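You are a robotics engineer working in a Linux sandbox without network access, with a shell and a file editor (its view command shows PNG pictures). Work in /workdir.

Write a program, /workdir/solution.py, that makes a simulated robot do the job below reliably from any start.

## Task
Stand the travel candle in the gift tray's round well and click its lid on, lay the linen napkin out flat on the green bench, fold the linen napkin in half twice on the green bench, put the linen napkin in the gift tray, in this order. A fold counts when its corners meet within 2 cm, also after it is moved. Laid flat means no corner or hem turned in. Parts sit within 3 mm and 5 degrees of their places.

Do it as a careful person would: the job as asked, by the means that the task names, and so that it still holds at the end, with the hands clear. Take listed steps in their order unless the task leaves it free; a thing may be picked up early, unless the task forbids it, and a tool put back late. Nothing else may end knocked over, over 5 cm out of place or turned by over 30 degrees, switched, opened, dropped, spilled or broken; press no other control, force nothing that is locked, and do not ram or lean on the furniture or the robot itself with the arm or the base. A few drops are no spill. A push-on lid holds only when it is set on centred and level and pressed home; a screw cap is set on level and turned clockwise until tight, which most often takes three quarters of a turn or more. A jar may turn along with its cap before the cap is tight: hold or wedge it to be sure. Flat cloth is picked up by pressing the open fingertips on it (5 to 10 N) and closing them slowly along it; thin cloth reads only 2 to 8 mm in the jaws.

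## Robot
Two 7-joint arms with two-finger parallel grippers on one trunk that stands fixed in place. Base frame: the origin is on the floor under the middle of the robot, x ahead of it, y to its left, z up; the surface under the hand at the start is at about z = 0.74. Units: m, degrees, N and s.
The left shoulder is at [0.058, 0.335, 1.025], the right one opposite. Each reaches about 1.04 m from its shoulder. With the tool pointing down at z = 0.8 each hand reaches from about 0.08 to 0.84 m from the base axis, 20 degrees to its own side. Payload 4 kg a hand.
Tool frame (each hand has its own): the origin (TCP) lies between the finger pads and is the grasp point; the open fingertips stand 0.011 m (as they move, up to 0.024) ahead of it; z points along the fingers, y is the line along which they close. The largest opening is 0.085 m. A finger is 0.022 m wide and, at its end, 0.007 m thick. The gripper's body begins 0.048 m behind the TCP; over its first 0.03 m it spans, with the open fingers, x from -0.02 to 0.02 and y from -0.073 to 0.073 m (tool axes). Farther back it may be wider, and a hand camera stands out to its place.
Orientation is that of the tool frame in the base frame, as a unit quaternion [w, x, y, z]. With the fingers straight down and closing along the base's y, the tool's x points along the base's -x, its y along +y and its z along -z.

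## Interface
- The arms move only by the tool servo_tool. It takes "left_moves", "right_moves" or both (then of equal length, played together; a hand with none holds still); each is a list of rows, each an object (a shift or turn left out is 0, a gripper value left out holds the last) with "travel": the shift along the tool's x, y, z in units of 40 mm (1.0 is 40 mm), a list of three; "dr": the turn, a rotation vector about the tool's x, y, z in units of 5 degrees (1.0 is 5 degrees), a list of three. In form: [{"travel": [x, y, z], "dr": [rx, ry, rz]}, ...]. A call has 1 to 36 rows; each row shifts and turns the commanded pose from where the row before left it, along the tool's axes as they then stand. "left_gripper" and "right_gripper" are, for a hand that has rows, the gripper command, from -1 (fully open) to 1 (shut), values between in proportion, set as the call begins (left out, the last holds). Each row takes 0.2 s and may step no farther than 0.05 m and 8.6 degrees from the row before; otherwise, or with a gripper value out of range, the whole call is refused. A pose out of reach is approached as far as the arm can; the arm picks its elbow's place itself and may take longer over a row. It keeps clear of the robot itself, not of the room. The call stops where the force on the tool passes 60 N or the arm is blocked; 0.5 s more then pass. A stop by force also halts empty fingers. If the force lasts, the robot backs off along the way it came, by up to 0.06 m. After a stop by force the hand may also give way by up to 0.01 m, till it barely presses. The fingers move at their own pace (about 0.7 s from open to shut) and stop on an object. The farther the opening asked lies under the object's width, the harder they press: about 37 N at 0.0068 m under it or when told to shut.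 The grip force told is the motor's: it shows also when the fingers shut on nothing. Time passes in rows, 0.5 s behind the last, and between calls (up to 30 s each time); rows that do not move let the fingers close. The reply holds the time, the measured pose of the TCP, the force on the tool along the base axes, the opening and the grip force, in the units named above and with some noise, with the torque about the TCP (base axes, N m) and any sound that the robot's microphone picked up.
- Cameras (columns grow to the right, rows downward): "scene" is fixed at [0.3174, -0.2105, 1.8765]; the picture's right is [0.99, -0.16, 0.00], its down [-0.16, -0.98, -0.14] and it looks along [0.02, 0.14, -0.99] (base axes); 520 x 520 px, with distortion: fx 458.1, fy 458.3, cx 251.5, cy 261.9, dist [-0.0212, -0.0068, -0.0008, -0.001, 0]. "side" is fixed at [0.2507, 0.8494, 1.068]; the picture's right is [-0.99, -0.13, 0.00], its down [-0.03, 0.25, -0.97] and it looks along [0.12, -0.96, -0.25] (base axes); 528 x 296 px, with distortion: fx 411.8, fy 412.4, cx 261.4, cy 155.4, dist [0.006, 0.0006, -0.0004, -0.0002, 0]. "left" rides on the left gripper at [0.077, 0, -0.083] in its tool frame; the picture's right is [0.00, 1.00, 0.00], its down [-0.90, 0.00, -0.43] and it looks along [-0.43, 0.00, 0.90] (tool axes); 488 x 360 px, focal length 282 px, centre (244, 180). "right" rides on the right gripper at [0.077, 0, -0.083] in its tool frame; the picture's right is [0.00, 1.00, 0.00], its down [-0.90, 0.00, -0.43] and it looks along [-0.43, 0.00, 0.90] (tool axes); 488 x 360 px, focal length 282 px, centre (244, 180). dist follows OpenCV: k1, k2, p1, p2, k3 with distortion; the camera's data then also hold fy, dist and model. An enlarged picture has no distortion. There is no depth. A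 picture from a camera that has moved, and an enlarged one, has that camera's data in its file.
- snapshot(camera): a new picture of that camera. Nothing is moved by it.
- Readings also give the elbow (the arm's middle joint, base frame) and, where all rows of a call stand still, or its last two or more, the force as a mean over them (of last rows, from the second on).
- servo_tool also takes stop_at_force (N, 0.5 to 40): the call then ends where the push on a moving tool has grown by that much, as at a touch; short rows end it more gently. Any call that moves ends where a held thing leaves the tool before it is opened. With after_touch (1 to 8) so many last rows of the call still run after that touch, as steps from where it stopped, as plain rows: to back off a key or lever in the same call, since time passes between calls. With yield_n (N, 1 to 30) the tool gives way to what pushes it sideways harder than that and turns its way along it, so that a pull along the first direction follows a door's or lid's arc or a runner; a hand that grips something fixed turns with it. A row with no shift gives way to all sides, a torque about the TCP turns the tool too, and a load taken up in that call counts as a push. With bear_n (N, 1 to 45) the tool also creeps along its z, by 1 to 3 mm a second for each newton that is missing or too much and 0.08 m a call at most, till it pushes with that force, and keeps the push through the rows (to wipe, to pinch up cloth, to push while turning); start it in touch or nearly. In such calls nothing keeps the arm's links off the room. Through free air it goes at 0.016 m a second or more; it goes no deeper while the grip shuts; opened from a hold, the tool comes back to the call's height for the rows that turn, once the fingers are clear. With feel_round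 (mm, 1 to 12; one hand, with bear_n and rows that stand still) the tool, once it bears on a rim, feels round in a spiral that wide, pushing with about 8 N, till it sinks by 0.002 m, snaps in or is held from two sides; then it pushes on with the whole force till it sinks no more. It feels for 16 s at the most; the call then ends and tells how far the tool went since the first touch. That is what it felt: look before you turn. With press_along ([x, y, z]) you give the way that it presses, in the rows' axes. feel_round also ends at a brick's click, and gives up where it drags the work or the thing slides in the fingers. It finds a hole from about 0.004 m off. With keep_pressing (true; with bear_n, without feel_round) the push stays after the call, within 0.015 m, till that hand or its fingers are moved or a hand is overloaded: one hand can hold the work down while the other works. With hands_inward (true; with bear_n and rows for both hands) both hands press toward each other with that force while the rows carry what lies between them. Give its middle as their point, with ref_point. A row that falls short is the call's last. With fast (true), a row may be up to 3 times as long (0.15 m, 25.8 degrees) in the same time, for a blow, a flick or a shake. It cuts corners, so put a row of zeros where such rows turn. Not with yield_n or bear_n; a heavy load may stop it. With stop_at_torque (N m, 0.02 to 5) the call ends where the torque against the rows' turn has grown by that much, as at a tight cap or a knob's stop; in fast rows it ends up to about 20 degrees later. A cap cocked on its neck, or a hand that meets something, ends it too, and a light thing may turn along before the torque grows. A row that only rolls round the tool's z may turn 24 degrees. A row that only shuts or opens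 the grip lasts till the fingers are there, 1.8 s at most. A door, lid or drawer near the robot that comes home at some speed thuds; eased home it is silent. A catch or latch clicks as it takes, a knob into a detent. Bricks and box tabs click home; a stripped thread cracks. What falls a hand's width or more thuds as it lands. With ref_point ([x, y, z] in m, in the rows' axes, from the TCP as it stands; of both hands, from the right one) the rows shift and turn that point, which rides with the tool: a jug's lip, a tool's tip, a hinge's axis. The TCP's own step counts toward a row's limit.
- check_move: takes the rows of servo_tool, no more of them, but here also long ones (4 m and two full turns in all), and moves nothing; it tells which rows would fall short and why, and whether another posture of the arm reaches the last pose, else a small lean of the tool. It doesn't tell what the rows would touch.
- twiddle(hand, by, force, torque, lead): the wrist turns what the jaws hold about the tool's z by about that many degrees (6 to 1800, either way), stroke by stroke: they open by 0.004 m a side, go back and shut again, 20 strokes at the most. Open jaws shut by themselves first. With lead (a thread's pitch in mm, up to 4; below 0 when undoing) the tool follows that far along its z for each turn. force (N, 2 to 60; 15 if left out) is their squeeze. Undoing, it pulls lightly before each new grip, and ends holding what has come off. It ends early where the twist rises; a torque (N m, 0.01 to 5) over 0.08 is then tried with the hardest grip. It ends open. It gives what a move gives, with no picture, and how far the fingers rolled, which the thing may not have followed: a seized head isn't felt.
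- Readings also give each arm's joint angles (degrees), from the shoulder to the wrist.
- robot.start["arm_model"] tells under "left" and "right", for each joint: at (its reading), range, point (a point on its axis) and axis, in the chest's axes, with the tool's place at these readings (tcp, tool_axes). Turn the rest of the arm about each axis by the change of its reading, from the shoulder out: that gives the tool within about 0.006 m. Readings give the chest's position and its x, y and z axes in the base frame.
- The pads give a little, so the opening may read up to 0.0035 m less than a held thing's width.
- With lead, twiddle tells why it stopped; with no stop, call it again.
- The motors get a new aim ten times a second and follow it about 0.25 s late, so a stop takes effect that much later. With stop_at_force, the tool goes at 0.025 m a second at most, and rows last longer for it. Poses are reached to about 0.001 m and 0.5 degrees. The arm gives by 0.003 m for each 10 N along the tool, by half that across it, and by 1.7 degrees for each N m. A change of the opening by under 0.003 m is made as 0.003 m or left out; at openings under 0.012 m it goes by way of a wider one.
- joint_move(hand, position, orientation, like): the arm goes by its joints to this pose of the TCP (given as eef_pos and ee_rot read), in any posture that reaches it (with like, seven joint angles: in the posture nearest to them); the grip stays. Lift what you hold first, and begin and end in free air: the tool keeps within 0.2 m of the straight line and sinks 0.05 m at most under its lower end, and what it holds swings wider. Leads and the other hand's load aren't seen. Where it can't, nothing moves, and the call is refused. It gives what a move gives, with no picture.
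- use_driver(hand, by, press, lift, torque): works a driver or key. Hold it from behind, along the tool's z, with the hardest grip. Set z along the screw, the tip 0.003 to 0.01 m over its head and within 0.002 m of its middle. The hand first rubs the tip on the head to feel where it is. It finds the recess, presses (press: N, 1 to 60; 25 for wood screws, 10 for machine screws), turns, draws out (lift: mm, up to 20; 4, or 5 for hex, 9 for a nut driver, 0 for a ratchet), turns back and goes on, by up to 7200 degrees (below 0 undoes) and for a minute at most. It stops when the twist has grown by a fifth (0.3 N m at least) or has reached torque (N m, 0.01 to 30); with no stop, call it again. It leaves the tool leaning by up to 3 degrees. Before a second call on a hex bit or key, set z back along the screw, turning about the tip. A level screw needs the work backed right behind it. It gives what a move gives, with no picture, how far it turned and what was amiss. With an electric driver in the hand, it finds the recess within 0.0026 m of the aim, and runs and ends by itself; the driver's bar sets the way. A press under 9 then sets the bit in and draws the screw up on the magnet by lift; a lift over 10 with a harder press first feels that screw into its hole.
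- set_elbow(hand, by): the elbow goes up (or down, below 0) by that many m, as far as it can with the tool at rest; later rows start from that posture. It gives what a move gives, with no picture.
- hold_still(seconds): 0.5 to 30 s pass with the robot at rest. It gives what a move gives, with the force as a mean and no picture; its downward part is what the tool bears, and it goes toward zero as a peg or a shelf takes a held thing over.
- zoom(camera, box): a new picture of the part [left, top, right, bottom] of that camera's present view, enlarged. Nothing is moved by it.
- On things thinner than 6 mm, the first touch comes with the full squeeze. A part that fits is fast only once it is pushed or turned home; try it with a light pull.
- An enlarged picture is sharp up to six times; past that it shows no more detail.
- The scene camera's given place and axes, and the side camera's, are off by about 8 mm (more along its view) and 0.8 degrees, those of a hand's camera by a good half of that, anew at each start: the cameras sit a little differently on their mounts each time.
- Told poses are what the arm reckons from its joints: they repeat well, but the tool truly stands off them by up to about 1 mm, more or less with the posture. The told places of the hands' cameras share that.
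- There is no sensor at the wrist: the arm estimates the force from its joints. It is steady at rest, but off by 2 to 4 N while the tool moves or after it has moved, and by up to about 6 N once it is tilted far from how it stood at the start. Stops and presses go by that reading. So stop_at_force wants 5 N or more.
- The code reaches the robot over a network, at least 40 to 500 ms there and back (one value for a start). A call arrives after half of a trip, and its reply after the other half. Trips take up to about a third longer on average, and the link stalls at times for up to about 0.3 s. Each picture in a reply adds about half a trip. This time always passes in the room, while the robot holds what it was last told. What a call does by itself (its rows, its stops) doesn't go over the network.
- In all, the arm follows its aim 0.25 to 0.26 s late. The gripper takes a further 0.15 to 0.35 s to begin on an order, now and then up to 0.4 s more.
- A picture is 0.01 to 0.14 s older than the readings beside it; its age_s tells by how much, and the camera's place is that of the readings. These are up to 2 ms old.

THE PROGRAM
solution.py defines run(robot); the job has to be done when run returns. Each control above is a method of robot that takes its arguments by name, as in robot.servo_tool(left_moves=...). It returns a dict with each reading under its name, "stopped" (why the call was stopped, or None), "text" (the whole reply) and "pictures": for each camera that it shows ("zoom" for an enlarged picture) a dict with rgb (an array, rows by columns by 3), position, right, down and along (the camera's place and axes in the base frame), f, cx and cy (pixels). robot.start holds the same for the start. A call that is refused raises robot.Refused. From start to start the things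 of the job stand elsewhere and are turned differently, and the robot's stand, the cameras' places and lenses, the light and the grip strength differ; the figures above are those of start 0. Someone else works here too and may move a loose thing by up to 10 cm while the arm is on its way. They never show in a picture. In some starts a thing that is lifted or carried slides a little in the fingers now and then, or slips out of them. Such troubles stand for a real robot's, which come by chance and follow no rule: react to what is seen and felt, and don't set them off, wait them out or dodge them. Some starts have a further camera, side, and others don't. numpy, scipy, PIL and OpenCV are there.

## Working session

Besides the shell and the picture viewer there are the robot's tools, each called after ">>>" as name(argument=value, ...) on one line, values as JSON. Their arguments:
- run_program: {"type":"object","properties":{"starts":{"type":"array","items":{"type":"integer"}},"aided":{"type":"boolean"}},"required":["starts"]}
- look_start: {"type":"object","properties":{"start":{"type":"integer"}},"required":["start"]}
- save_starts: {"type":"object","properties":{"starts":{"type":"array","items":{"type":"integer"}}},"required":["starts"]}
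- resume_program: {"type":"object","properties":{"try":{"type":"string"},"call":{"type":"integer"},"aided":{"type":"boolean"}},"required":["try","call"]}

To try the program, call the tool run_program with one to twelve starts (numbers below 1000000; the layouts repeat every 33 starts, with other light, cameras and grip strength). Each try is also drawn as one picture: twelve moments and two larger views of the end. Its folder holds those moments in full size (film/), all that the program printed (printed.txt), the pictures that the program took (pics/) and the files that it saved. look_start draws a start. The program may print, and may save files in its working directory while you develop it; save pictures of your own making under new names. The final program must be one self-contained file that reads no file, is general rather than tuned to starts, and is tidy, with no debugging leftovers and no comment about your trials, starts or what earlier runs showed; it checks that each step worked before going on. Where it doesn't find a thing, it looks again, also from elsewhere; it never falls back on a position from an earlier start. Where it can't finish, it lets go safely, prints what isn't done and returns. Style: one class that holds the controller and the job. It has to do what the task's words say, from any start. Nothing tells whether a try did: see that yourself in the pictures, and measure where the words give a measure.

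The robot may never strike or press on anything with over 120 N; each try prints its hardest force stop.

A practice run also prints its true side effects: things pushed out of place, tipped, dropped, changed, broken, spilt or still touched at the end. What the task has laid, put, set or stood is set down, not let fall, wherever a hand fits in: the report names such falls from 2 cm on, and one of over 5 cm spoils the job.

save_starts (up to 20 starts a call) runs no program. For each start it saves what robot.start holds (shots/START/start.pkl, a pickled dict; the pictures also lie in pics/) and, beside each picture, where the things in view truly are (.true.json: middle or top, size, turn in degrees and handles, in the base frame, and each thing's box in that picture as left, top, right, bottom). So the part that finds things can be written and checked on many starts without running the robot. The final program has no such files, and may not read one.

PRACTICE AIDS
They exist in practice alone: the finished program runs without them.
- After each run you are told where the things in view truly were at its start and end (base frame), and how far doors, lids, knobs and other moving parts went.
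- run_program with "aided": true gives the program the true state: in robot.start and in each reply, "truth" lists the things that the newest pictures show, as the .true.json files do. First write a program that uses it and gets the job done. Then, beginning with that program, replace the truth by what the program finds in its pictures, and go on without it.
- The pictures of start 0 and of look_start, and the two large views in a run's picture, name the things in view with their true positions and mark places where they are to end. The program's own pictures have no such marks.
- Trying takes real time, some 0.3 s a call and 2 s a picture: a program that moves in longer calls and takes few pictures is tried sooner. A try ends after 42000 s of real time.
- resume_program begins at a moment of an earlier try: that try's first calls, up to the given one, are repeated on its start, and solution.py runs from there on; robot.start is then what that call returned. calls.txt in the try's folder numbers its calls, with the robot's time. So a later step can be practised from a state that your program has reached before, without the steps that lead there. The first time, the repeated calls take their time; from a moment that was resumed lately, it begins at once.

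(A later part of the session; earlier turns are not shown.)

View /workdir/v/m.png

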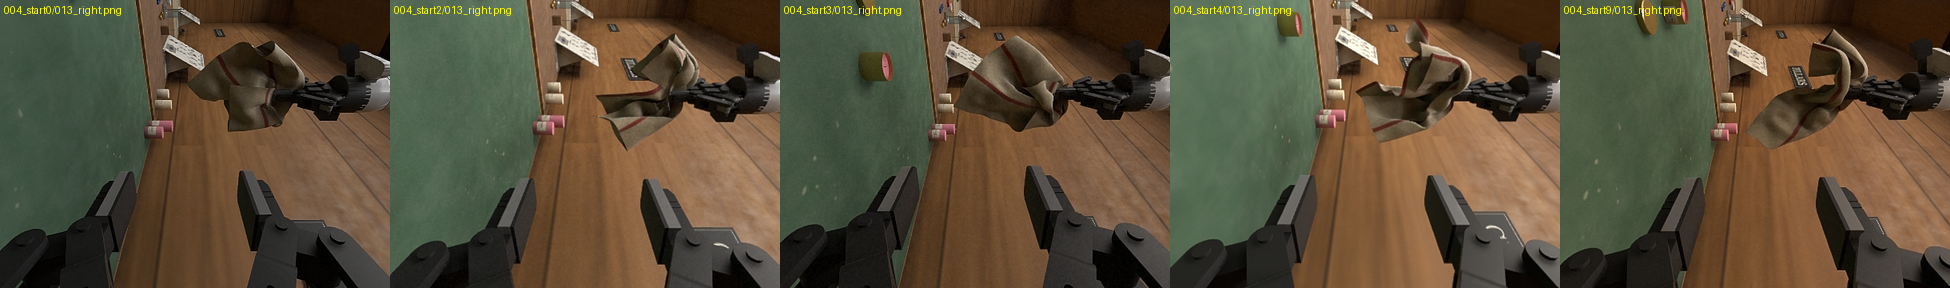

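```bash
cd /workdir; cat > t1.py <<'EOF'
import pickle, json, numpy as np, cv2
def proj(p, P):
    d = P - p['position']
    x = d @ p['right'] / (d @ p['along']); y = d @ p['down'] / (d @ p['along'])
    if 'dist' in p:
        k1,k2,p1,p2,k3 = p['dist']; r2 = x*x+y*y; k = 1+k1*r2+k2*r2*r2+k3*r2**3
        x, y = x*k+2*p1*x*y+p2*(r2+2*x*x), y*k+p1*(r2+2*y*y)+2*p2*x*y
    return np.stack([p['f']*x+p['cx'], p.get('fy',p['f'])*y+p['cy']], -1)
tiles=[]
for s in range(40):
    d=pickle.load(open(f'shots/{s}/start.pkl','rb'))
    n=[o for o in json.load(open(f'shots/{s}/pics/000_scene.true.json'))['things'] if o['name']=='linen napkin'][0]
    c=np.array(n['centre']); N=240; R=0.17
    u=np.linspace(R,-R,N)
    X,Y=np.meshgrid(c[0]+u,c[1]+u,indexing='ij')
    P=np.stack([X,Y,np.full_like(X,0.75)],-1)
    p=d['pictures']['scene']
    uv=proj(p,P).astype(np.float32)
    im=cv2.remap(p['rgb'],uv[...,0],uv[...,1],cv2.INTER_CUBIC)[...,::-1].copy()
    for i,k in enumerate(n['own_corners']):
        q=(int((R-(k[1]-c[1]))/(2*R)*N),int((R-(k[0]-c[0]))/(2*R)*N))
        cv2.circle(im,q,3,(255,255,0),1); cv2.putText(im,f'{i}:{round((k[2]-.74)*1000)}',(q[0]+4,q[1]),0,0.35,(0,255,255))
    cv2.putText(im,str(s),(3,12),0,0.45,(255,255,255))
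    tiles.append(im)
cv2.imwrite('v/m.png',np.vstack([np.hstack(tiles[i:i+8]) for i in range(0,40,8)]))
EOF
python3 t1.py
```

```text
(no output)
```

View /workdir/v/m.png

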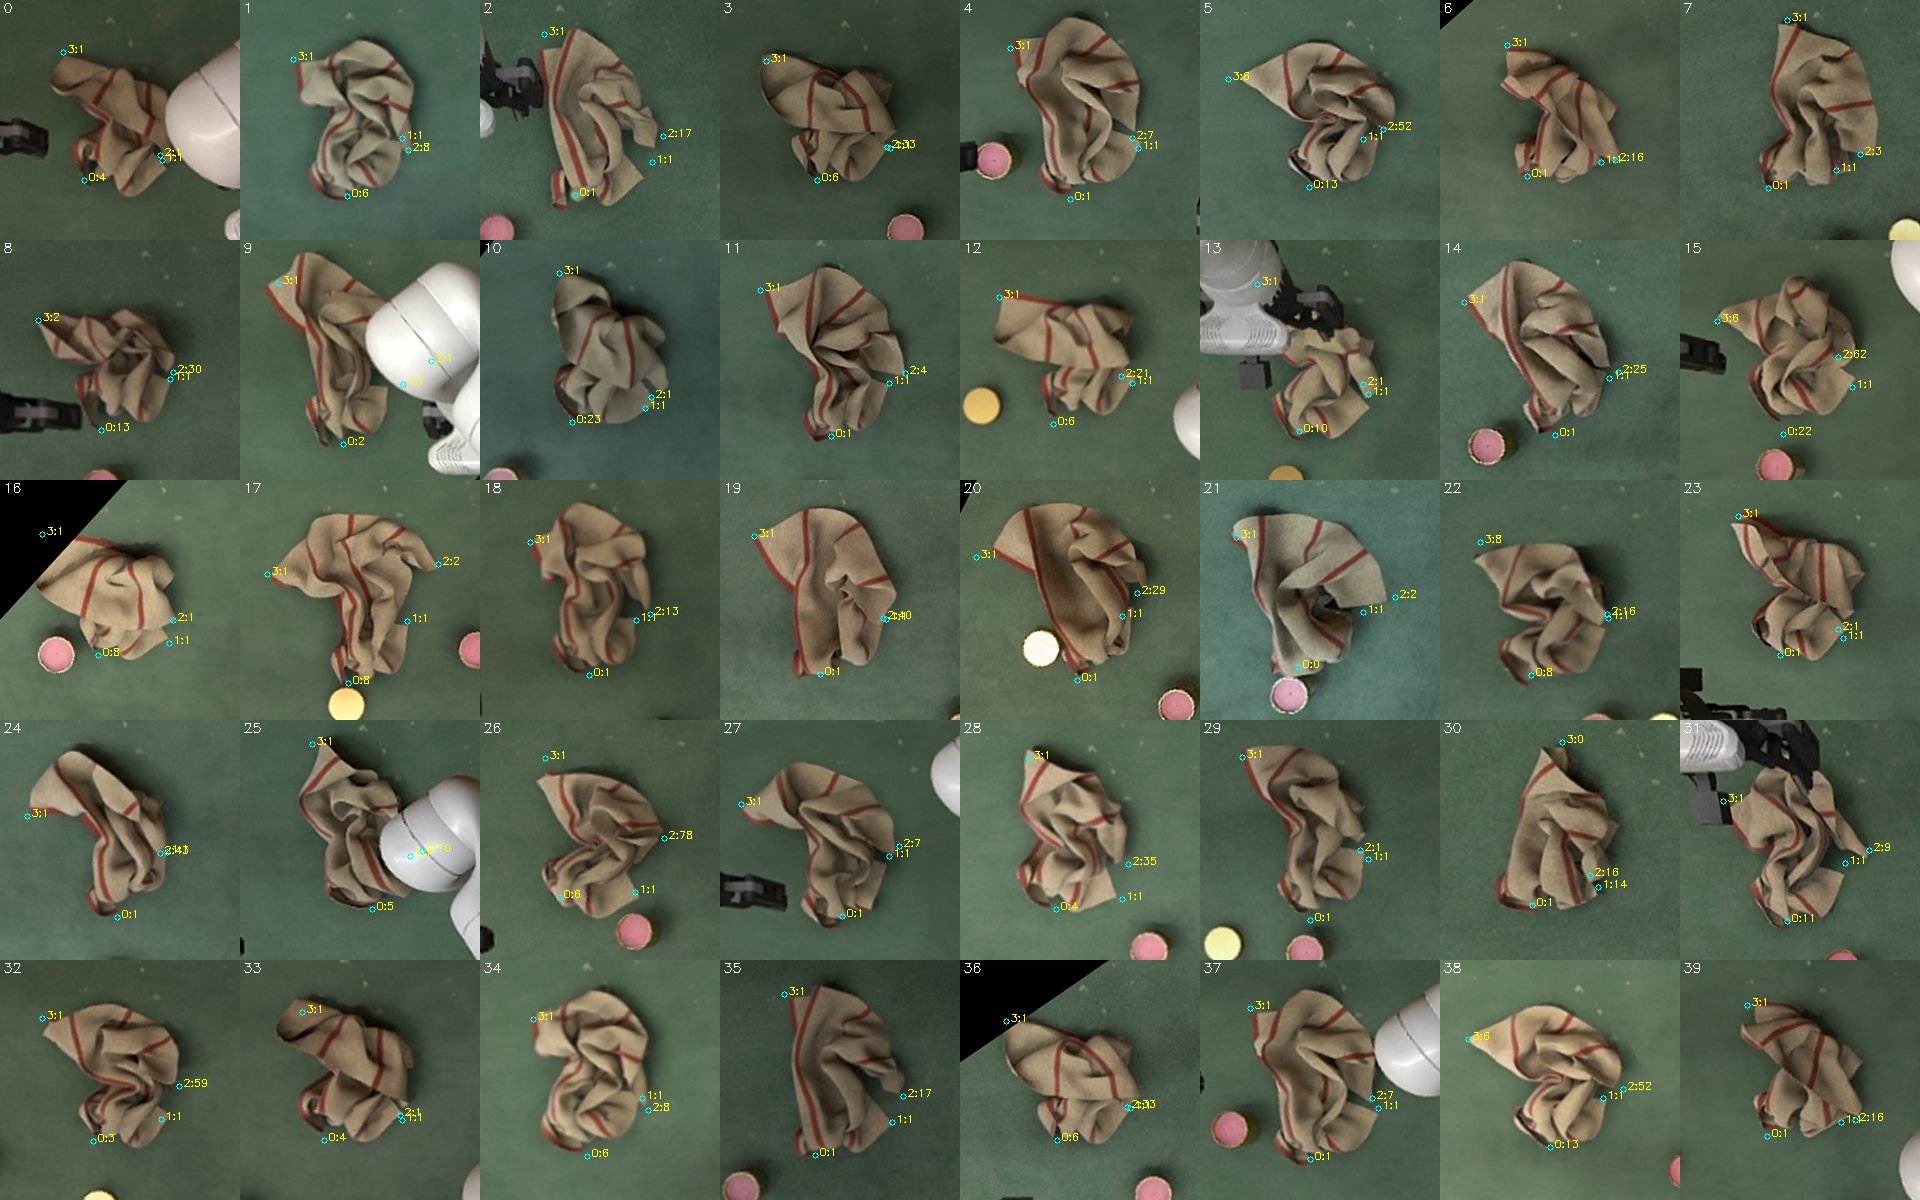

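```bash
cd /workdir; cat > src/dev.py <<'EOF'


# ---------------------------------------------------------------- development wrapper
import pickle as _pickle, time as _time, traceback as _tb, builtins as _bi


class _Logged:
    def __init__(self, robot):
        self._r, self.start, self.Refused, self.n = robot, robot.start, robot.Refused, 0
        self.log = open('log.txt', 'w', buffering=1)
        self.dump = open('calls.pkl', 'wb')
        self.truth = robot.start.get('truth')
        self._save('start', {}, robot.start)

    def _save(self, name, kw, r):
        r = dict(r)
        r['pictures'] = {c: dict(p, rgb=cv2.imencode('.png', p['rgb'])[1]) for c, p in r.get('pictures', {}).items()}
        _pickle.dump((name, kw, r), self.dump); self.dump.flush()

    def __getattr__(self, name):
        def call(**kw):
            t = _time.time()
            r = getattr(self._r, name)(**kw)
            self.n += 1
            self._save(name, kw, r)
            if r.get('truth') and r.get('pictures'): self.truth = r['truth']
            args = {k: (len(v) if k.endswith('moves') else np.round(v, 3).tolist() if not isinstance(v, (str, bool)) else v) for k, v in kw.items()}
            s = f'#{self.n} {name} {args} real {_time.time() - t:.0f}'
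            if 'time_s' in r:
                s += f" t={r['time_s']}"
                for h in ('left', 'right'):
                    if h + '_moves' in kw or kw.get('hand') == h:
                        s += f" | {h[0]} {r[h + '_eef_pos']} F{r[h + '_wrist_force']} w{r[h + '_width']} g{r[h + '_grasp_force']}"
                extra = [l for l in r['text'].split('\n') if not l.startswith(('time_s', 'left_', 'right_', 'chest', 'left joints', 'right joints'))]
                if extra: s += ' || ' + ' / '.join(extra)
            elif name == 'check_move':
                s += ' ' + r['text']
            elif r.get('truth'):
                for o in r['truth']:
                    if o['name'] == 'linen napkin': s += f" nap {o['own_corners']} open {o['lies_open']} top {o['top_z']}"
                    elif o['name'].startswith('travel') and getattr(self, 'parts', True): s += f" {o['name'][-3:]} {o['centre']} tilt {o['tilt']}"
            self.log.write(s + '\n')
            return r
        return call

    def thing(self, name):
        for o in self.truth or []:
            if o['name'] == name: return o


_LOG = []


def note(*a):
    s = ' '.join(str(np.round(x, 4).tolist()) if isinstance(x, (np.ndarray, np.floating, float)) else str(x) for x in a)
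    if _LOG: _LOG[0].write('    ' + s + '\n')
    else: _bi.print('    ' + s)


_run = run


def run(robot):
    r = _Logged(robot)
    _LOG[:] = [r.log]
    try:
        _run(r)
    except Exception:
        note(_tb.format_exc())
        print(_tb.format_exc()[-400:])
EOF
cat > src/core0.py <<'EOF'
import math

import cv2
import numpy as np
from scipy.spatial.transform import Rotation

BENCH = 0.74
HANDS = ('left', 'right')
SIDE = {'left': 1, 'right': -1}
CAMERA_AT = np.array([0.077, 0.0, -0.083])
FINGERS_DOWN = np.diag([-1.0, 1.0, -1.0])


def pose(xy, z, yaw, lean=(0.0, 0.0)):
    return np.array([xy[0], xy[1], z, yaw, lean[0], lean[1]], float)


def axes(p):
    lean = Rotation.from_rotvec([p[5], -p[4], 0.0], degrees=True)
    return (lean * Rotation.from_euler('z', p[3], degrees=True)).as_matrix() @ FINGERS_DOWN


def unit(v):
    return np.asarray(v, float) / max(np.linalg.norm(v), 1e-9)


def heading(v):
    return math.degrees(math.atan2(v[1], v[0]))


def toward(angle):
    return np.array([math.cos(math.radians(angle)), math.sin(math.radians(angle))])


def tip_ahead(width):
    return float(np.interp(width, [0.0, 0.03, 0.05, 0.06, 0.085], [0.0245, 0.0235, 0.0205, 0.0185, 0.011]))


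class Core:
    def __init__(self, robot):
        self.robot, self.now = robot, robot.start

    def frame(self, hand):
        w, x, y, z = self.now[hand + '_ee_rot']
        return np.array(self.now[hand + '_eef_pos']), Rotation.from_quat([x, y, z, w]).as_matrix()

    def at(self, hand):
        p, R = self.frame(hand)
        lean = unit(R[:2, 2]) * math.degrees(math.atan2(np.linalg.norm(R[:2, 2]), -R[2, 2]))
        upright = axes(pose(p, 0, 0, lean)).T @ R
        yaw = -heading(upright[:2, 0])
        s = SIDE[hand]
        return pose(p, p[2], s * ((s * yaw + 50) % 360 - 50), lean)

    def width(self, hand):
        return self.now[hand + '_width']

    def move(self, paths, step=0.048, turn=8.3, width=None, rows=1, **options):
        legs = {h: np.vstack([self.at(h), np.atleast_2d(w)]) for h, w in paths.items()}
        count = max(len(w) for w in legs.values())
        legs = {h: np.vstack([w] + [w[-1:]] * (count - len(w))) for h, w in legs.items()}
        d = np.array([np.diff(w, axis=0) for w in legs.values()])
        need = np.maximum(np.linalg.norm(d[..., :3], axis=2) / step, (np.abs(d[..., 3]) + np.linalg.norm(d[..., 4:], axis=2)) / turn).max(0)
        knots = np.concatenate([[0], np.cumsum(need + 1e-6)])
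        n = max(rows, math.ceil(knots[-1] - 1e-3))
        moves = {}
        for h, w in legs.items():
            way = np.column_stack([np.interp(np.linspace(0, knots[-1], n + 1), knots, c) for c in w.T])
            moves[h] = [{'travel': (axes(a).T @ (b - a)[:3] / 0.04).tolist(),
                         'dr': (Rotation.from_matrix(axes(a).T @ axes(b)).as_rotvec(degrees=True) / 5).tolist()}
                        for a, b in zip(way, way[1:])]
        if width is not None:
            for h in paths:
                options[h + '_gripper'] = float(np.clip(1 - 2 * (width[h] if isinstance(width, dict) else width) / 0.085, -1, 1))
        for k in range(0, n, 36):
            self.now = self.robot.servo_tool(**{h + '_moves': m[k:k + 36] for h, m in moves.items()}, **options)
            if self.now['stopped']:
                break
        return self.now['stopped']

    def hold(self, hands, rows=1, **options):
        return self.move({h: self.at(h) for h in hands}, rows=rows, **options)

    def snap(self, hand):
        return self.robot.snapshot(camera=hand)['pictures'][hand]

    def over(self, hand, xy, height, yaw):
        """pose that puts the camera straight above xy"""
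        off = axes(pose((0, 0), 0, yaw)) @ CAMERA_AT
        return pose(np.asarray(xy[:2]) - off[:2], height, yaw)
EOF
cat > src/e2.py <<'EOF'


def run(robot):
    c = Core(robot)
    T = robot.thing
    cand0 = np.array(T('travel candle')['centre']); lid0 = np.array(T('travel candle lid')['centre'])
    tray = [o for o in robot.truth if o['name'] == 'gift tray' and 'top' in o][0]['top']
    well = np.array([tray[0] - 0.144, tray[1]])
    c.move({'left': pose((0.33, 0.22), 1.1, 0), 'right': pose((0.33, -0.22), 1.1, 0)})
    c.snap('left'); c.snap('right')
    mid = np.array([well[0] + 0.12, well[1] + 0.45])
    mid[0] = min(mid[0], 0.55)
    # calibration views
    spot = {'left': np.array([mid[0], 0.25]), 'right': np.array([mid[0], -0.2])}
    for yaw, z in ((10, 1.0), (10, 0.9), (100, 0.92), (190, 0.92)):
        c.move({h: pose(spot[h], z, SIDE[h] * yaw) for h in HANDS}, turn=24, step=0.1, fast=True)
        c.snap('left'); c.snap('right')
    c.move({'left': c.over('left', cand0, 0.86, 100), 'right': c.over('right', well, 0.86, -100)}, turn=24, step=0.1, fast=True)
    c.snap('left'); c.snap('right')
    c.move({'left': c.over('left', lid0, 0.86, 10), 'right': c.over('right', well, 0.86, -10)})
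    c.snap('left'); c.snap('right')
    relay = np.array([well[0] + 0.03, well[1] + 0.24])
    home = {'left': pose((0.35, 0.35), 0.95, 10), 'right': pose((0.35, max(well[1], -0.4)), 0.95, -10)}

    def pick(h, name, zt, w):
        c.snap(h)
        p = np.array(T(name)['centre']) if T(name) else (cand0 if name == 'travel candle' else lid0)
        yaw = SIDE[h] * 10
        c.move({h: c.over(h, p, 0.86, yaw)}, width=0.075)
        c.snap(h)
        p = np.array(T(name)['centre'])
        c.move({h: pose(p, 0.83, yaw)})
        c.snap(h)
        p = np.array(T(name)['centre'])
        c.move({h: pose(p, zt + tip_ahead(w), yaw)}, step=0.03)
        c.snap(h)
        c.hold([h], 4, width=w - 0.008)
        c.snap(h)
        c.move({h: pose(p, 0.88, yaw)})
        c.snap(h)
        return yaw

    for name, zt, w in (('travel candle', 0.762, 0.049), ('travel candle lid', 0.7415, 0.054)):
        p = cand0 if name == 'travel candle' else lid0
        if np.linalg.norm(p[:2] - [0.058, -0.335]) > 0.68:
            c.move({'right': home['right']})
            yaw = pick('left', name, zt, w)
            r = relay.copy()
            while np.linalg.norm(r - [0.058, 0.335]) > 0.68: r[1] += 0.02
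            c.move({'left': pose(r, 0.88, yaw)})
            c.snap('left')
            c.move({'left': pose(r, zt + tip_ahead(w) + 0.012, yaw)})
            c.move({'left': pose(r, zt + tip_ahead(w) - 0.004, yaw)}, step=0.003, stop_at_force=6)
            c.hold(['left'], 3, width=0.075)
            c.move({'left': pose(r, 0.88, yaw)})
            c.snap('left')
            p = np.array(T(name)['centre'])
        c.move({'left': home['left']})
        c.move({'right': c.over('right', p, 0.9, -10)})
        yaw = pick('right', name, zt, w)
        c.move({'right': c.over('right', well, 0.88, yaw)})
        c.snap('right')
        if name.endswith('lid'):
            well = np.array(T('travel candle')['centre'][:2])
        c.move({'right': pose(well, 0.835, yaw)})
        c.snap('right')
        held = np.array(T(name)['centre']) - c.at('right')[:3]
        note('held', held)
        if name.endswith('lid'):
            c.move({'right': pose(well - held[:2], 0.785 + 0.006 + 0.006 - held[2], yaw)})
            c.snap('right')
            c.move({'right': pose(well - held[:2], 0.77 - held[2], yaw)}, step=0.002, stop_at_force=8)
            c.snap('right')
            c.hold(['right'], 8, bear_n=30)
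            c.snap('right')
        else:
            c.move({'right': pose(well - held[:2], 0.764 + 0.02 + 0.006 - held[2], yaw)})
            c.snap('right')
            c.move({'right': pose(well - held[:2], 0.76 - held[2], yaw)}, step=0.004, stop_at_force=6)
            c.snap('right')
        c.hold(['right'], 3, width=0.075)
        c.move({'right': [pose(well, 0.86, yaw), c.over('right', well, 0.86, yaw)]})
        c.snap('right')
    c.move({'right': pose(well, 0.825, yaw)}, width=0)
    c.move({'right': pose(well, 0.79, yaw)}, step=0.002, stop_at_force=8)
    c.hold(['right'], 10, bear_n=45)
    c.move({'right': [pose(well, 0.86, yaw), c.over('right', well, 0.86, yaw)]}, width=0.085)
    c.snap('right')
EOF
cat src/core0.py src/e2.py src/dev.py > solution.py
```

```text
(no output)
```

>>> run_program(starts=[1,2,10,15,17,20,21,26,40,45,49,63], aided=true)

```text
start 1: the program ran to its end; ended at 113 s after 116 calls; force stops 0; side effects: none; picture: runs/005_start1/film.png
truly, at the start (base frame, m): travel candle middle [0.522, 0.379, 0.76], turned 34.0 degrees; travel candle lid middle [0.527, 0.218, 0.746], turned 74.0 degrees; linen napkin middle [0.778, 0.262, 0.762], its own corners [[0.669, 0.28, 0.746], [0.752, 0.202, 0.741], [0.735, 0.193, 0.748], [0.864, 0.356, 0.741]], 24% lying open; green bench top [0.794, 0.0, 0.74], turned -90.0 degrees; gift tray top [0.682, -0.335, 0.745], turned -90.0 degrees; gift tray middle [0.649, -0.335, 0.752], turned -90.0 degrees
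truly, at the end (base frame, m): travel candle middle [0.539, -0.335, 0.768], turned 34.0 degrees; travel candle lid middle [0.539, -0.335, 0.784], turned 69.0 degrees; linen napkin middle [0.778, 0.262, 0.762], its own corners [[0.669, 0.28, 0.746], [0.752, 0.202, 0.741], [0.735, 0.193, 0.748], [0.864, 0.356, 0.741]], 24% lying open; green bench top [0.794, 0.0, 0.74], turned -90.0 degrees; gift tray top [0.682, -0.335, 0.745], turned -90.0 degrees; gift tray middle [0.649, -0.335, 0.752], turned -90.0 degrees

start 2: the program ran to its end; ended at 110 s after 95 calls; force stops 0; side effects: none; picture: runs/005_start2/film.png
truly, at the start (base frame, m): travel candle middle [0.353, 0.21, 0.76], turned 171.0 degrees; travel candle lid middle [0.355, 0.299, 0.746], turned 153.0 degrees; linen napkin middle [0.499, 0.081, 0.761], its own corners [[0.392, 0.116, 0.741], [0.439, 0.006, 0.741], [0.476, -0.009, 0.757], [0.62, 0.16, 0.741]], 26% lying open; green bench top [0.544, -0.15, 0.74], turned -90.0 degrees; gift tray top [0.432, -0.485, 0.745], turned -90.0 degrees; gift tray middle [0.399, -0.485, 0.752], turned -90.0 degrees
truly, at the end (base frame, m): travel candle middle [0.288, -0.485, 0.768], turned 171.0 degrees; travel candle lid middle [0.288, -0.485, 0.784], turned 159.0 degrees; linen napkin middle [0.499, 0.081, 0.761], its own corners [[0.392, 0.116, 0.741], [0.439, 0.006, 0.741], [0.476, -0.009, 0.757], [0.62, 0.16, 0.741]], 26% lying open; green bench top [0.544, -0.15, 0.74], turned -90.0 degrees; gift tray top [0.432, -0.485, 0.745], turned -90.0 degrees; gift tray middle [0.399, -0.485, 0.752], turned -90.0 degrees

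start 10: the program ran to its end; ended at 138 s after 95 calls; force stops 0; side effects: none; picture: runs/005_start10/film.png
truly, at the start (base frame, m): travel candle middle [0.526, 0.217, 0.76], turned 51.0 degrees; travel candle lid middle [0.473, -0.074, 0.746], turned 43.0 degrees; linen napkin middle [0.704, 0.079, 0.765], its own corners [[0.615, 0.118, 0.763], [0.635, 0.014, 0.741], [0.651, 0.006, 0.741], [0.826, 0.136, 0.741]], 21% lying open; green bench top [0.694, -0.2, 0.74], turned -90.0 degrees; gift tray top [0.582, -0.535, 0.745], turned -90.0 degrees; gift tray middle [0.549, -0.535, 0.752], turned -90.0 degrees
truly, at the end (base frame, m): travel candle middle [0.439, -0.535, 0.768], turned 49.0 degrees; travel candle lid middle [0.439, -0.535, 0.784], turned 46.0 degrees; linen napkin middle [0.704, 0.079, 0.765], its own corners [[0.615, 0.118, 0.763], [0.635, 0.014, 0.741], [0.651, 0.006, 0.741], [0.826, 0.136, 0.741]], 21% lying open; green bench top [0.694, -0.2, 0.74], turned -90.0 degrees; gift tray top [0.582, -0.535, 0.745], turned -90.0 degrees; gift tray middle [0.549, -0.535, 0.752], turned -90.0 degrees

start 15: the program ran to its end; ended at 81 s after 76 calls; force stops 0; side effects: none; picture: runs/005_start15/film.png
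truly, at the start (base frame, m): travel candle middle [0.354, 0.172, 0.76], turned -53.0 degrees; travel candle lid middle [0.352, -0.125, 0.746], turned 34.0 degrees; linen napkin middle [0.523, 0.15, 0.762], its own corners [[0.418, 0.174, 0.762], [0.484, 0.075, 0.741], [0.527, 0.095, 0.802], [0.578, 0.267, 0.746]], 22% lying open; green bench top [0.594, -0.2, 0.74], turned -90.0 degrees; gift tray top [0.482, -0.535, 0.745], turned -90.0 degrees; gift tray middle [0.449, -0.535, 0.752], turned -90.0 degrees
truly, at the end (base frame, m): travel candle middle [0.338, -0.535, 0.768], turned -53.0 degrees; travel candle lid middle [0.338, -0.535, 0.784], turned 33.0 degrees; linen napkin middle [0.523, 0.15, 0.762], its own corners [[0.418, 0.174, 0.762], [0.484, 0.075, 0.741], [0.527, 0.095, 0.802], [0.578, 0.267, 0.746]], 22% lying open; green bench top [0.594, -0.2, 0.74], turned -90.0 degrees; gift tray top [0.482, -0.535, 0.745], turned -90.0 degrees; gift tray middle [0.449, -0.535, 0.752], turned -90.0 degrees

start 17: the program ran to its end; ended at 134 s after 114 calls; force stops 0; side effects: none; picture: runs/005_start17/film.png
truly, at the start (base frame, m): travel candle middle [0.614, 0.073, 0.76], turned 70.0 degrees; travel candle lid middle [0.536, 0.257, 0.746], turned 24.0 degrees; linen napkin middle [0.681, 0.234, 0.761], its own corners [[0.563, 0.251, 0.748], [0.65, 0.167, 0.741], [0.732, 0.123, 0.742], [0.717, 0.365, 0.741]], 30% lying open; green bench top [0.744, -0.05, 0.74], turned -90.0 degrees; gift tray top [0.632, -0.385, 0.745], turned -90.0 degrees; gift tray middle [0.599, -0.385, 0.752], turned -90.0 degrees
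truly, at the end (base frame, m): travel candle middle [0.489, -0.386, 0.768], turned 70.0 degrees; travel candle lid middle [0.489, -0.386, 0.784], turned 23.0 degrees; linen napkin middle [0.681, 0.234, 0.761], its own corners [[0.56, 0.262, 0.745], [0.65, 0.167, 0.741], [0.732, 0.123, 0.742], [0.717, 0.365, 0.741]], 30% lying open; green bench top [0.744, -0.05, 0.74], turned -90.0 degrees; gift tray top [0.632, -0.385, 0.745], turned -90.0 degrees; gift tray middle [0.599, -0.385, 0.752], turned -90.0 degrees

start 20: the program ran to its end; ended at 139 s after 95 calls; force stops 0; side effects: none; picture: runs/005_start20/film.png
truly, at the start (base frame, m): travel candle middle [0.395, 0.057, 0.76], turned 95.0 degrees; travel candle lid middle [0.473, 0.259, 0.746], turned 0.0 degrees; linen napkin middle [0.552, 0.188, 0.76], its own corners [[0.438, 0.191, 0.741], [0.528, 0.128, 0.741], [0.561, 0.106, 0.769], [0.612, 0.335, 0.741]], 28% lying open; green bench top [0.594, -0.15, 0.74], turned -90.0 degrees; gift tray top [0.482, -0.485, 0.745], turned -90.0 degrees; gift tray middle [0.449, -0.485, 0.752], turned -90.0 degrees
truly, at the end (base frame, m): travel candle middle [0.339, -0.485, 0.768], turned 93.0 degrees; travel candle lid middle [0.339, -0.485, 0.784], turned 1.0 degrees; linen napkin middle [0.552, 0.19, 0.759], its own corners [[0.423, 0.192, 0.743], [0.528, 0.128, 0.741], [0.562, 0.106, 0.77], [0.612, 0.336, 0.741]], 29% lying open; green bench top [0.594, -0.15, 0.74], turned -90.0 degrees; gift tray top [0.482, -0.485, 0.745], turned -90.0 degrees; gift tray middle [0.449, -0.485, 0.752], turned -90.0 degrees

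start 21: the program ran to its end; ended at 106 s after 95 calls; force stops 0; side effects: none; picture: runs/005_start21/film.png
truly, at the start (base frame, m): travel candle middle [0.484, 0.259, 0.76], turned 43.0 degrees; travel candle lid middle [0.41, 0.0, 0.746], turned -78.0 degrees; linen napkin middle [0.599, 0.244, 0.763], its own corners [[0.503, 0.274, 0.74], [0.581, 0.182, 0.741], [0.602, 0.137, 0.742], [0.688, 0.362, 0.741]], 28% lying open; green bench top [0.694, -0.1, 0.74], turned -90.0 degrees; gift tray top [0.582, -0.435, 0.745], turned -90.0 degrees; gift tray middle [0.549, -0.435, 0.752], turned -90.0 degrees
truly, at the end (base frame, m): travel candle middle [0.474, -0.186, 0.76], turned 49.0 degrees; travel candle lid middle [0.409, -0.049, 0.746], turned -71.0 degrees; linen napkin middle [0.599, 0.244, 0.763], its own corners [[0.502, 0.274, 0.741], [0.581, 0.182, 0.741], [0.602, 0.137, 0.742], [0.688, 0.362, 0.741]], 28% lying open; green bench top [0.694, -0.1, 0.74], turned -90.0 degrees; gift tray top [0.582, -0.435, 0.745], turned -90.0 degrees; gift tray middle [0.549, -0.435, 0.752], turned -90.0 degrees

start 26: the program ran to its end; ended at 124 s after 114 calls; force stops 0; side effects: none; picture: runs/005_start26/film.png
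truly, at the start (base frame, m): travel candle middle [0.435, 0.435, 0.76], turned 94.0 degrees; travel candle lid middle [0.494, 0.289, 0.746], turned 117.0 degrees; linen napkin middle [0.56, 0.493, 0.761], its own corners [[0.478, 0.55, 0.746], [0.485, 0.442, 0.741], [0.562, 0.402, 0.818], [0.675, 0.57, 0.741]], 23% lying open; green bench top [0.644, 0.15, 0.74], turned -90.0 degrees; gift tray top [0.532, -0.185, 0.745], turned -90.0 degrees; gift tray middle [0.499, -0.185, 0.752], turned -90.0 degrees
truly, at the end (base frame, m): travel candle middle [0.389, -0.184, 0.768], turned 92.0 degrees; travel candle lid middle [0.389, -0.184, 0.784], turned 114.0 degrees; linen napkin middle [0.56, 0.493, 0.761], its own corners [[0.478, 0.55, 0.746], [0.485, 0.442, 0.741], [0.562, 0.402, 0.818], [0.675, 0.57, 0.741]], 23% lying open; green bench top [0.644, 0.15, 0.74], turned -90.0 degrees; gift tray top [0.532, -0.185, 0.745], turned -90.0 degrees; gift tray middle [0.499, -0.185, 0.752], turned -90.0 degrees

start 40: the program ran to its end; ended at 161 s after 116 calls; force stops 0; side effects: none; picture: runs/005_start40/film.png
truly, at the start (base frame, m): travel candle middle [0.534, 0.303, 0.76], turned -44.0 degrees; travel candle lid middle [0.562, 0.196, 0.746], turned 165.0 degrees; linen napkin middle [0.726, 0.33, 0.759], its own corners [[0.629, 0.375, 0.741], [0.655, 0.278, 0.741], [0.677, 0.245, 0.743], [0.867, 0.348, 0.741]], 25% lying open; green bench top [0.744, 0.05, 0.74], turned -90.0 degrees; gift tray top [0.632, -0.285, 0.745], turned -90.0 degrees; gift tray middle [0.599, -0.285, 0.752], turned -90.0 degrees
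truly, at the end (base frame, m): travel candle middle [0.489, -0.285, 0.768], turned -54.0 degrees; travel candle lid middle [0.489, -0.285, 0.784], turned 160.0 degrees; linen napkin middle [0.726, 0.33, 0.759], its own corners [[0.629, 0.375, 0.741], [0.655, 0.278, 0.741], [0.677, 0.245, 0.743], [0.867, 0.348, 0.741]], 25% lying open; green bench top [0.744, 0.05, 0.74], turned -90.0 degrees; gift tray top [0.632, -0.285, 0.745], turned -90.0 degrees; gift tray middle [0.599, -0.285, 0.752], turned -90.0 degrees

start 45: the program ran to its end; ended at 135 s after 97 calls; force stops 0; side effects: none; picture: runs/005_start45/film.png
truly, at the start (base frame, m): travel candle middle [0.268, 0.21, 0.76], turned 13.0 degrees; travel candle lid middle [0.429, 0.365, 0.746], turned 50.0 degrees; linen napkin middle [0.504, 0.223, 0.762], its own corners [[0.413, 0.261, 0.746], [0.471, 0.149, 0.741], [0.48, 0.164, 0.761], [0.593, 0.337, 0.741]], 21% lying open; green bench top [0.544, -0.05, 0.74], turned -90.0 degrees; gift tray top [0.432, -0.385, 0.745], turned -90.0 degrees; gift tray middle [0.399, -0.385, 0.752], turned -90.0 degrees; short pink pillar candle middle [0.802, 0.517, 0.775], turned -75.0 degrees
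truly, at the end (base frame, m): travel candle middle [0.269, 0.211, 0.76], turned 13.0 degrees; travel candle lid middle [0.269, 0.211, 0.776], turned 46.0 degrees; linen napkin middle [0.504, 0.223, 0.762], its own corners [[0.413, 0.261, 0.746], [0.471, 0.149, 0.741], [0.48, 0.164, 0.761], [0.593, 0.337, 0.741]], 21% lying open; green bench top [0.544, -0.05, 0.74], turned -90.0 degrees; gift tray top [0.432, -0.385, 0.745], turned -90.0 degrees

start 49: the program ran to its end; ended at 122 s after 95 calls; force stops 0; side effects: none; picture: runs/005_start49/film.png
truly, at the start (base frame, m): travel candle middle [0.622, 0.247, 0.76], turned 171.0 degrees; travel candle lid middle [0.495, -0.01, 0.746], turned 18.0 degrees; linen napkin middle [0.701, 0.162, 0.763], its own corners [[0.622, 0.193, 0.748], [0.639, 0.092, 0.741], [0.672, 0.086, 0.741], [0.794, 0.272, 0.741]], 22% lying open; green bench top [0.744, -0.15, 0.74], turned -90.0 degrees; gift tray top [0.632, -0.485, 0.745], turned -90.0 degrees; gift tray middle [0.599, -0.485, 0.752], turned -90.0 degrees
truly, at the end (base frame, m): travel candle middle [0.489, -0.485, 0.768], turned 172.0 degrees; travel candle lid middle [0.489, -0.485, 0.784], turned 23.0 degrees; linen napkin middle [0.701, 0.162, 0.763], its own corners [[0.622, 0.193, 0.748], [0.639, 0.092, 0.741], [0.672, 0.086, 0.741], [0.794, 0.272, 0.741]], 22% lying open; green bench top [0.744, -0.15, 0.74], turned -90.0 degrees; gift tray top [0.632, -0.485, 0.745], turned -90.0 degrees; gift tray middle [0.599, -0.485, 0.752], turned -90.0 degrees

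start 63: the program ran to its end; ended at 114 s after 76 calls; force stops 0; side effects: none; picture: runs/005_start63/film.png
truly, at the start (base frame, m): travel candle middle [0.425, 0.055, 0.76], turned -83.0 degrees; travel candle lid middle [0.407, 0.188, 0.746], turned 82.0 degrees; linen napkin middle [0.665, 0.359, 0.761], its own corners [[0.571, 0.398, 0.741], [0.597, 0.304, 0.754], [0.614, 0.316, 0.756], [0.802, 0.355, 0.74]], 22% lying open; green bench top [0.694, 0.0, 0.74], turned -90.0 degrees; gift tray top [0.582, -0.335, 0.745], turned -90.0 degrees; gift tray middle [0.549, -0.335, 0.752], turned -90.0 degrees
truly, at the end (base frame, m): travel candle middle [0.439, -0.335, 0.768], turned -84.0 degrees; travel candle lid middle [0.439, -0.335, 0.784], turned 83.0 degrees; linen napkin middle [0.665, 0.359, 0.761], its own corners [[0.571, 0.398, 0.741], [0.597, 0.304, 0.754], [0.614, 0.316, 0.756], [0.802, 0.355, 0.74]], 22% lying open; green bench top [0.694, 0.0, 0.74], turned -90.0 degrees; gift tray top [0.582, -0.335, 0.745], turned -90.0 degrees; gift tray middle [0.549, -0.335, 0.752], turned -90.0 degrees
```

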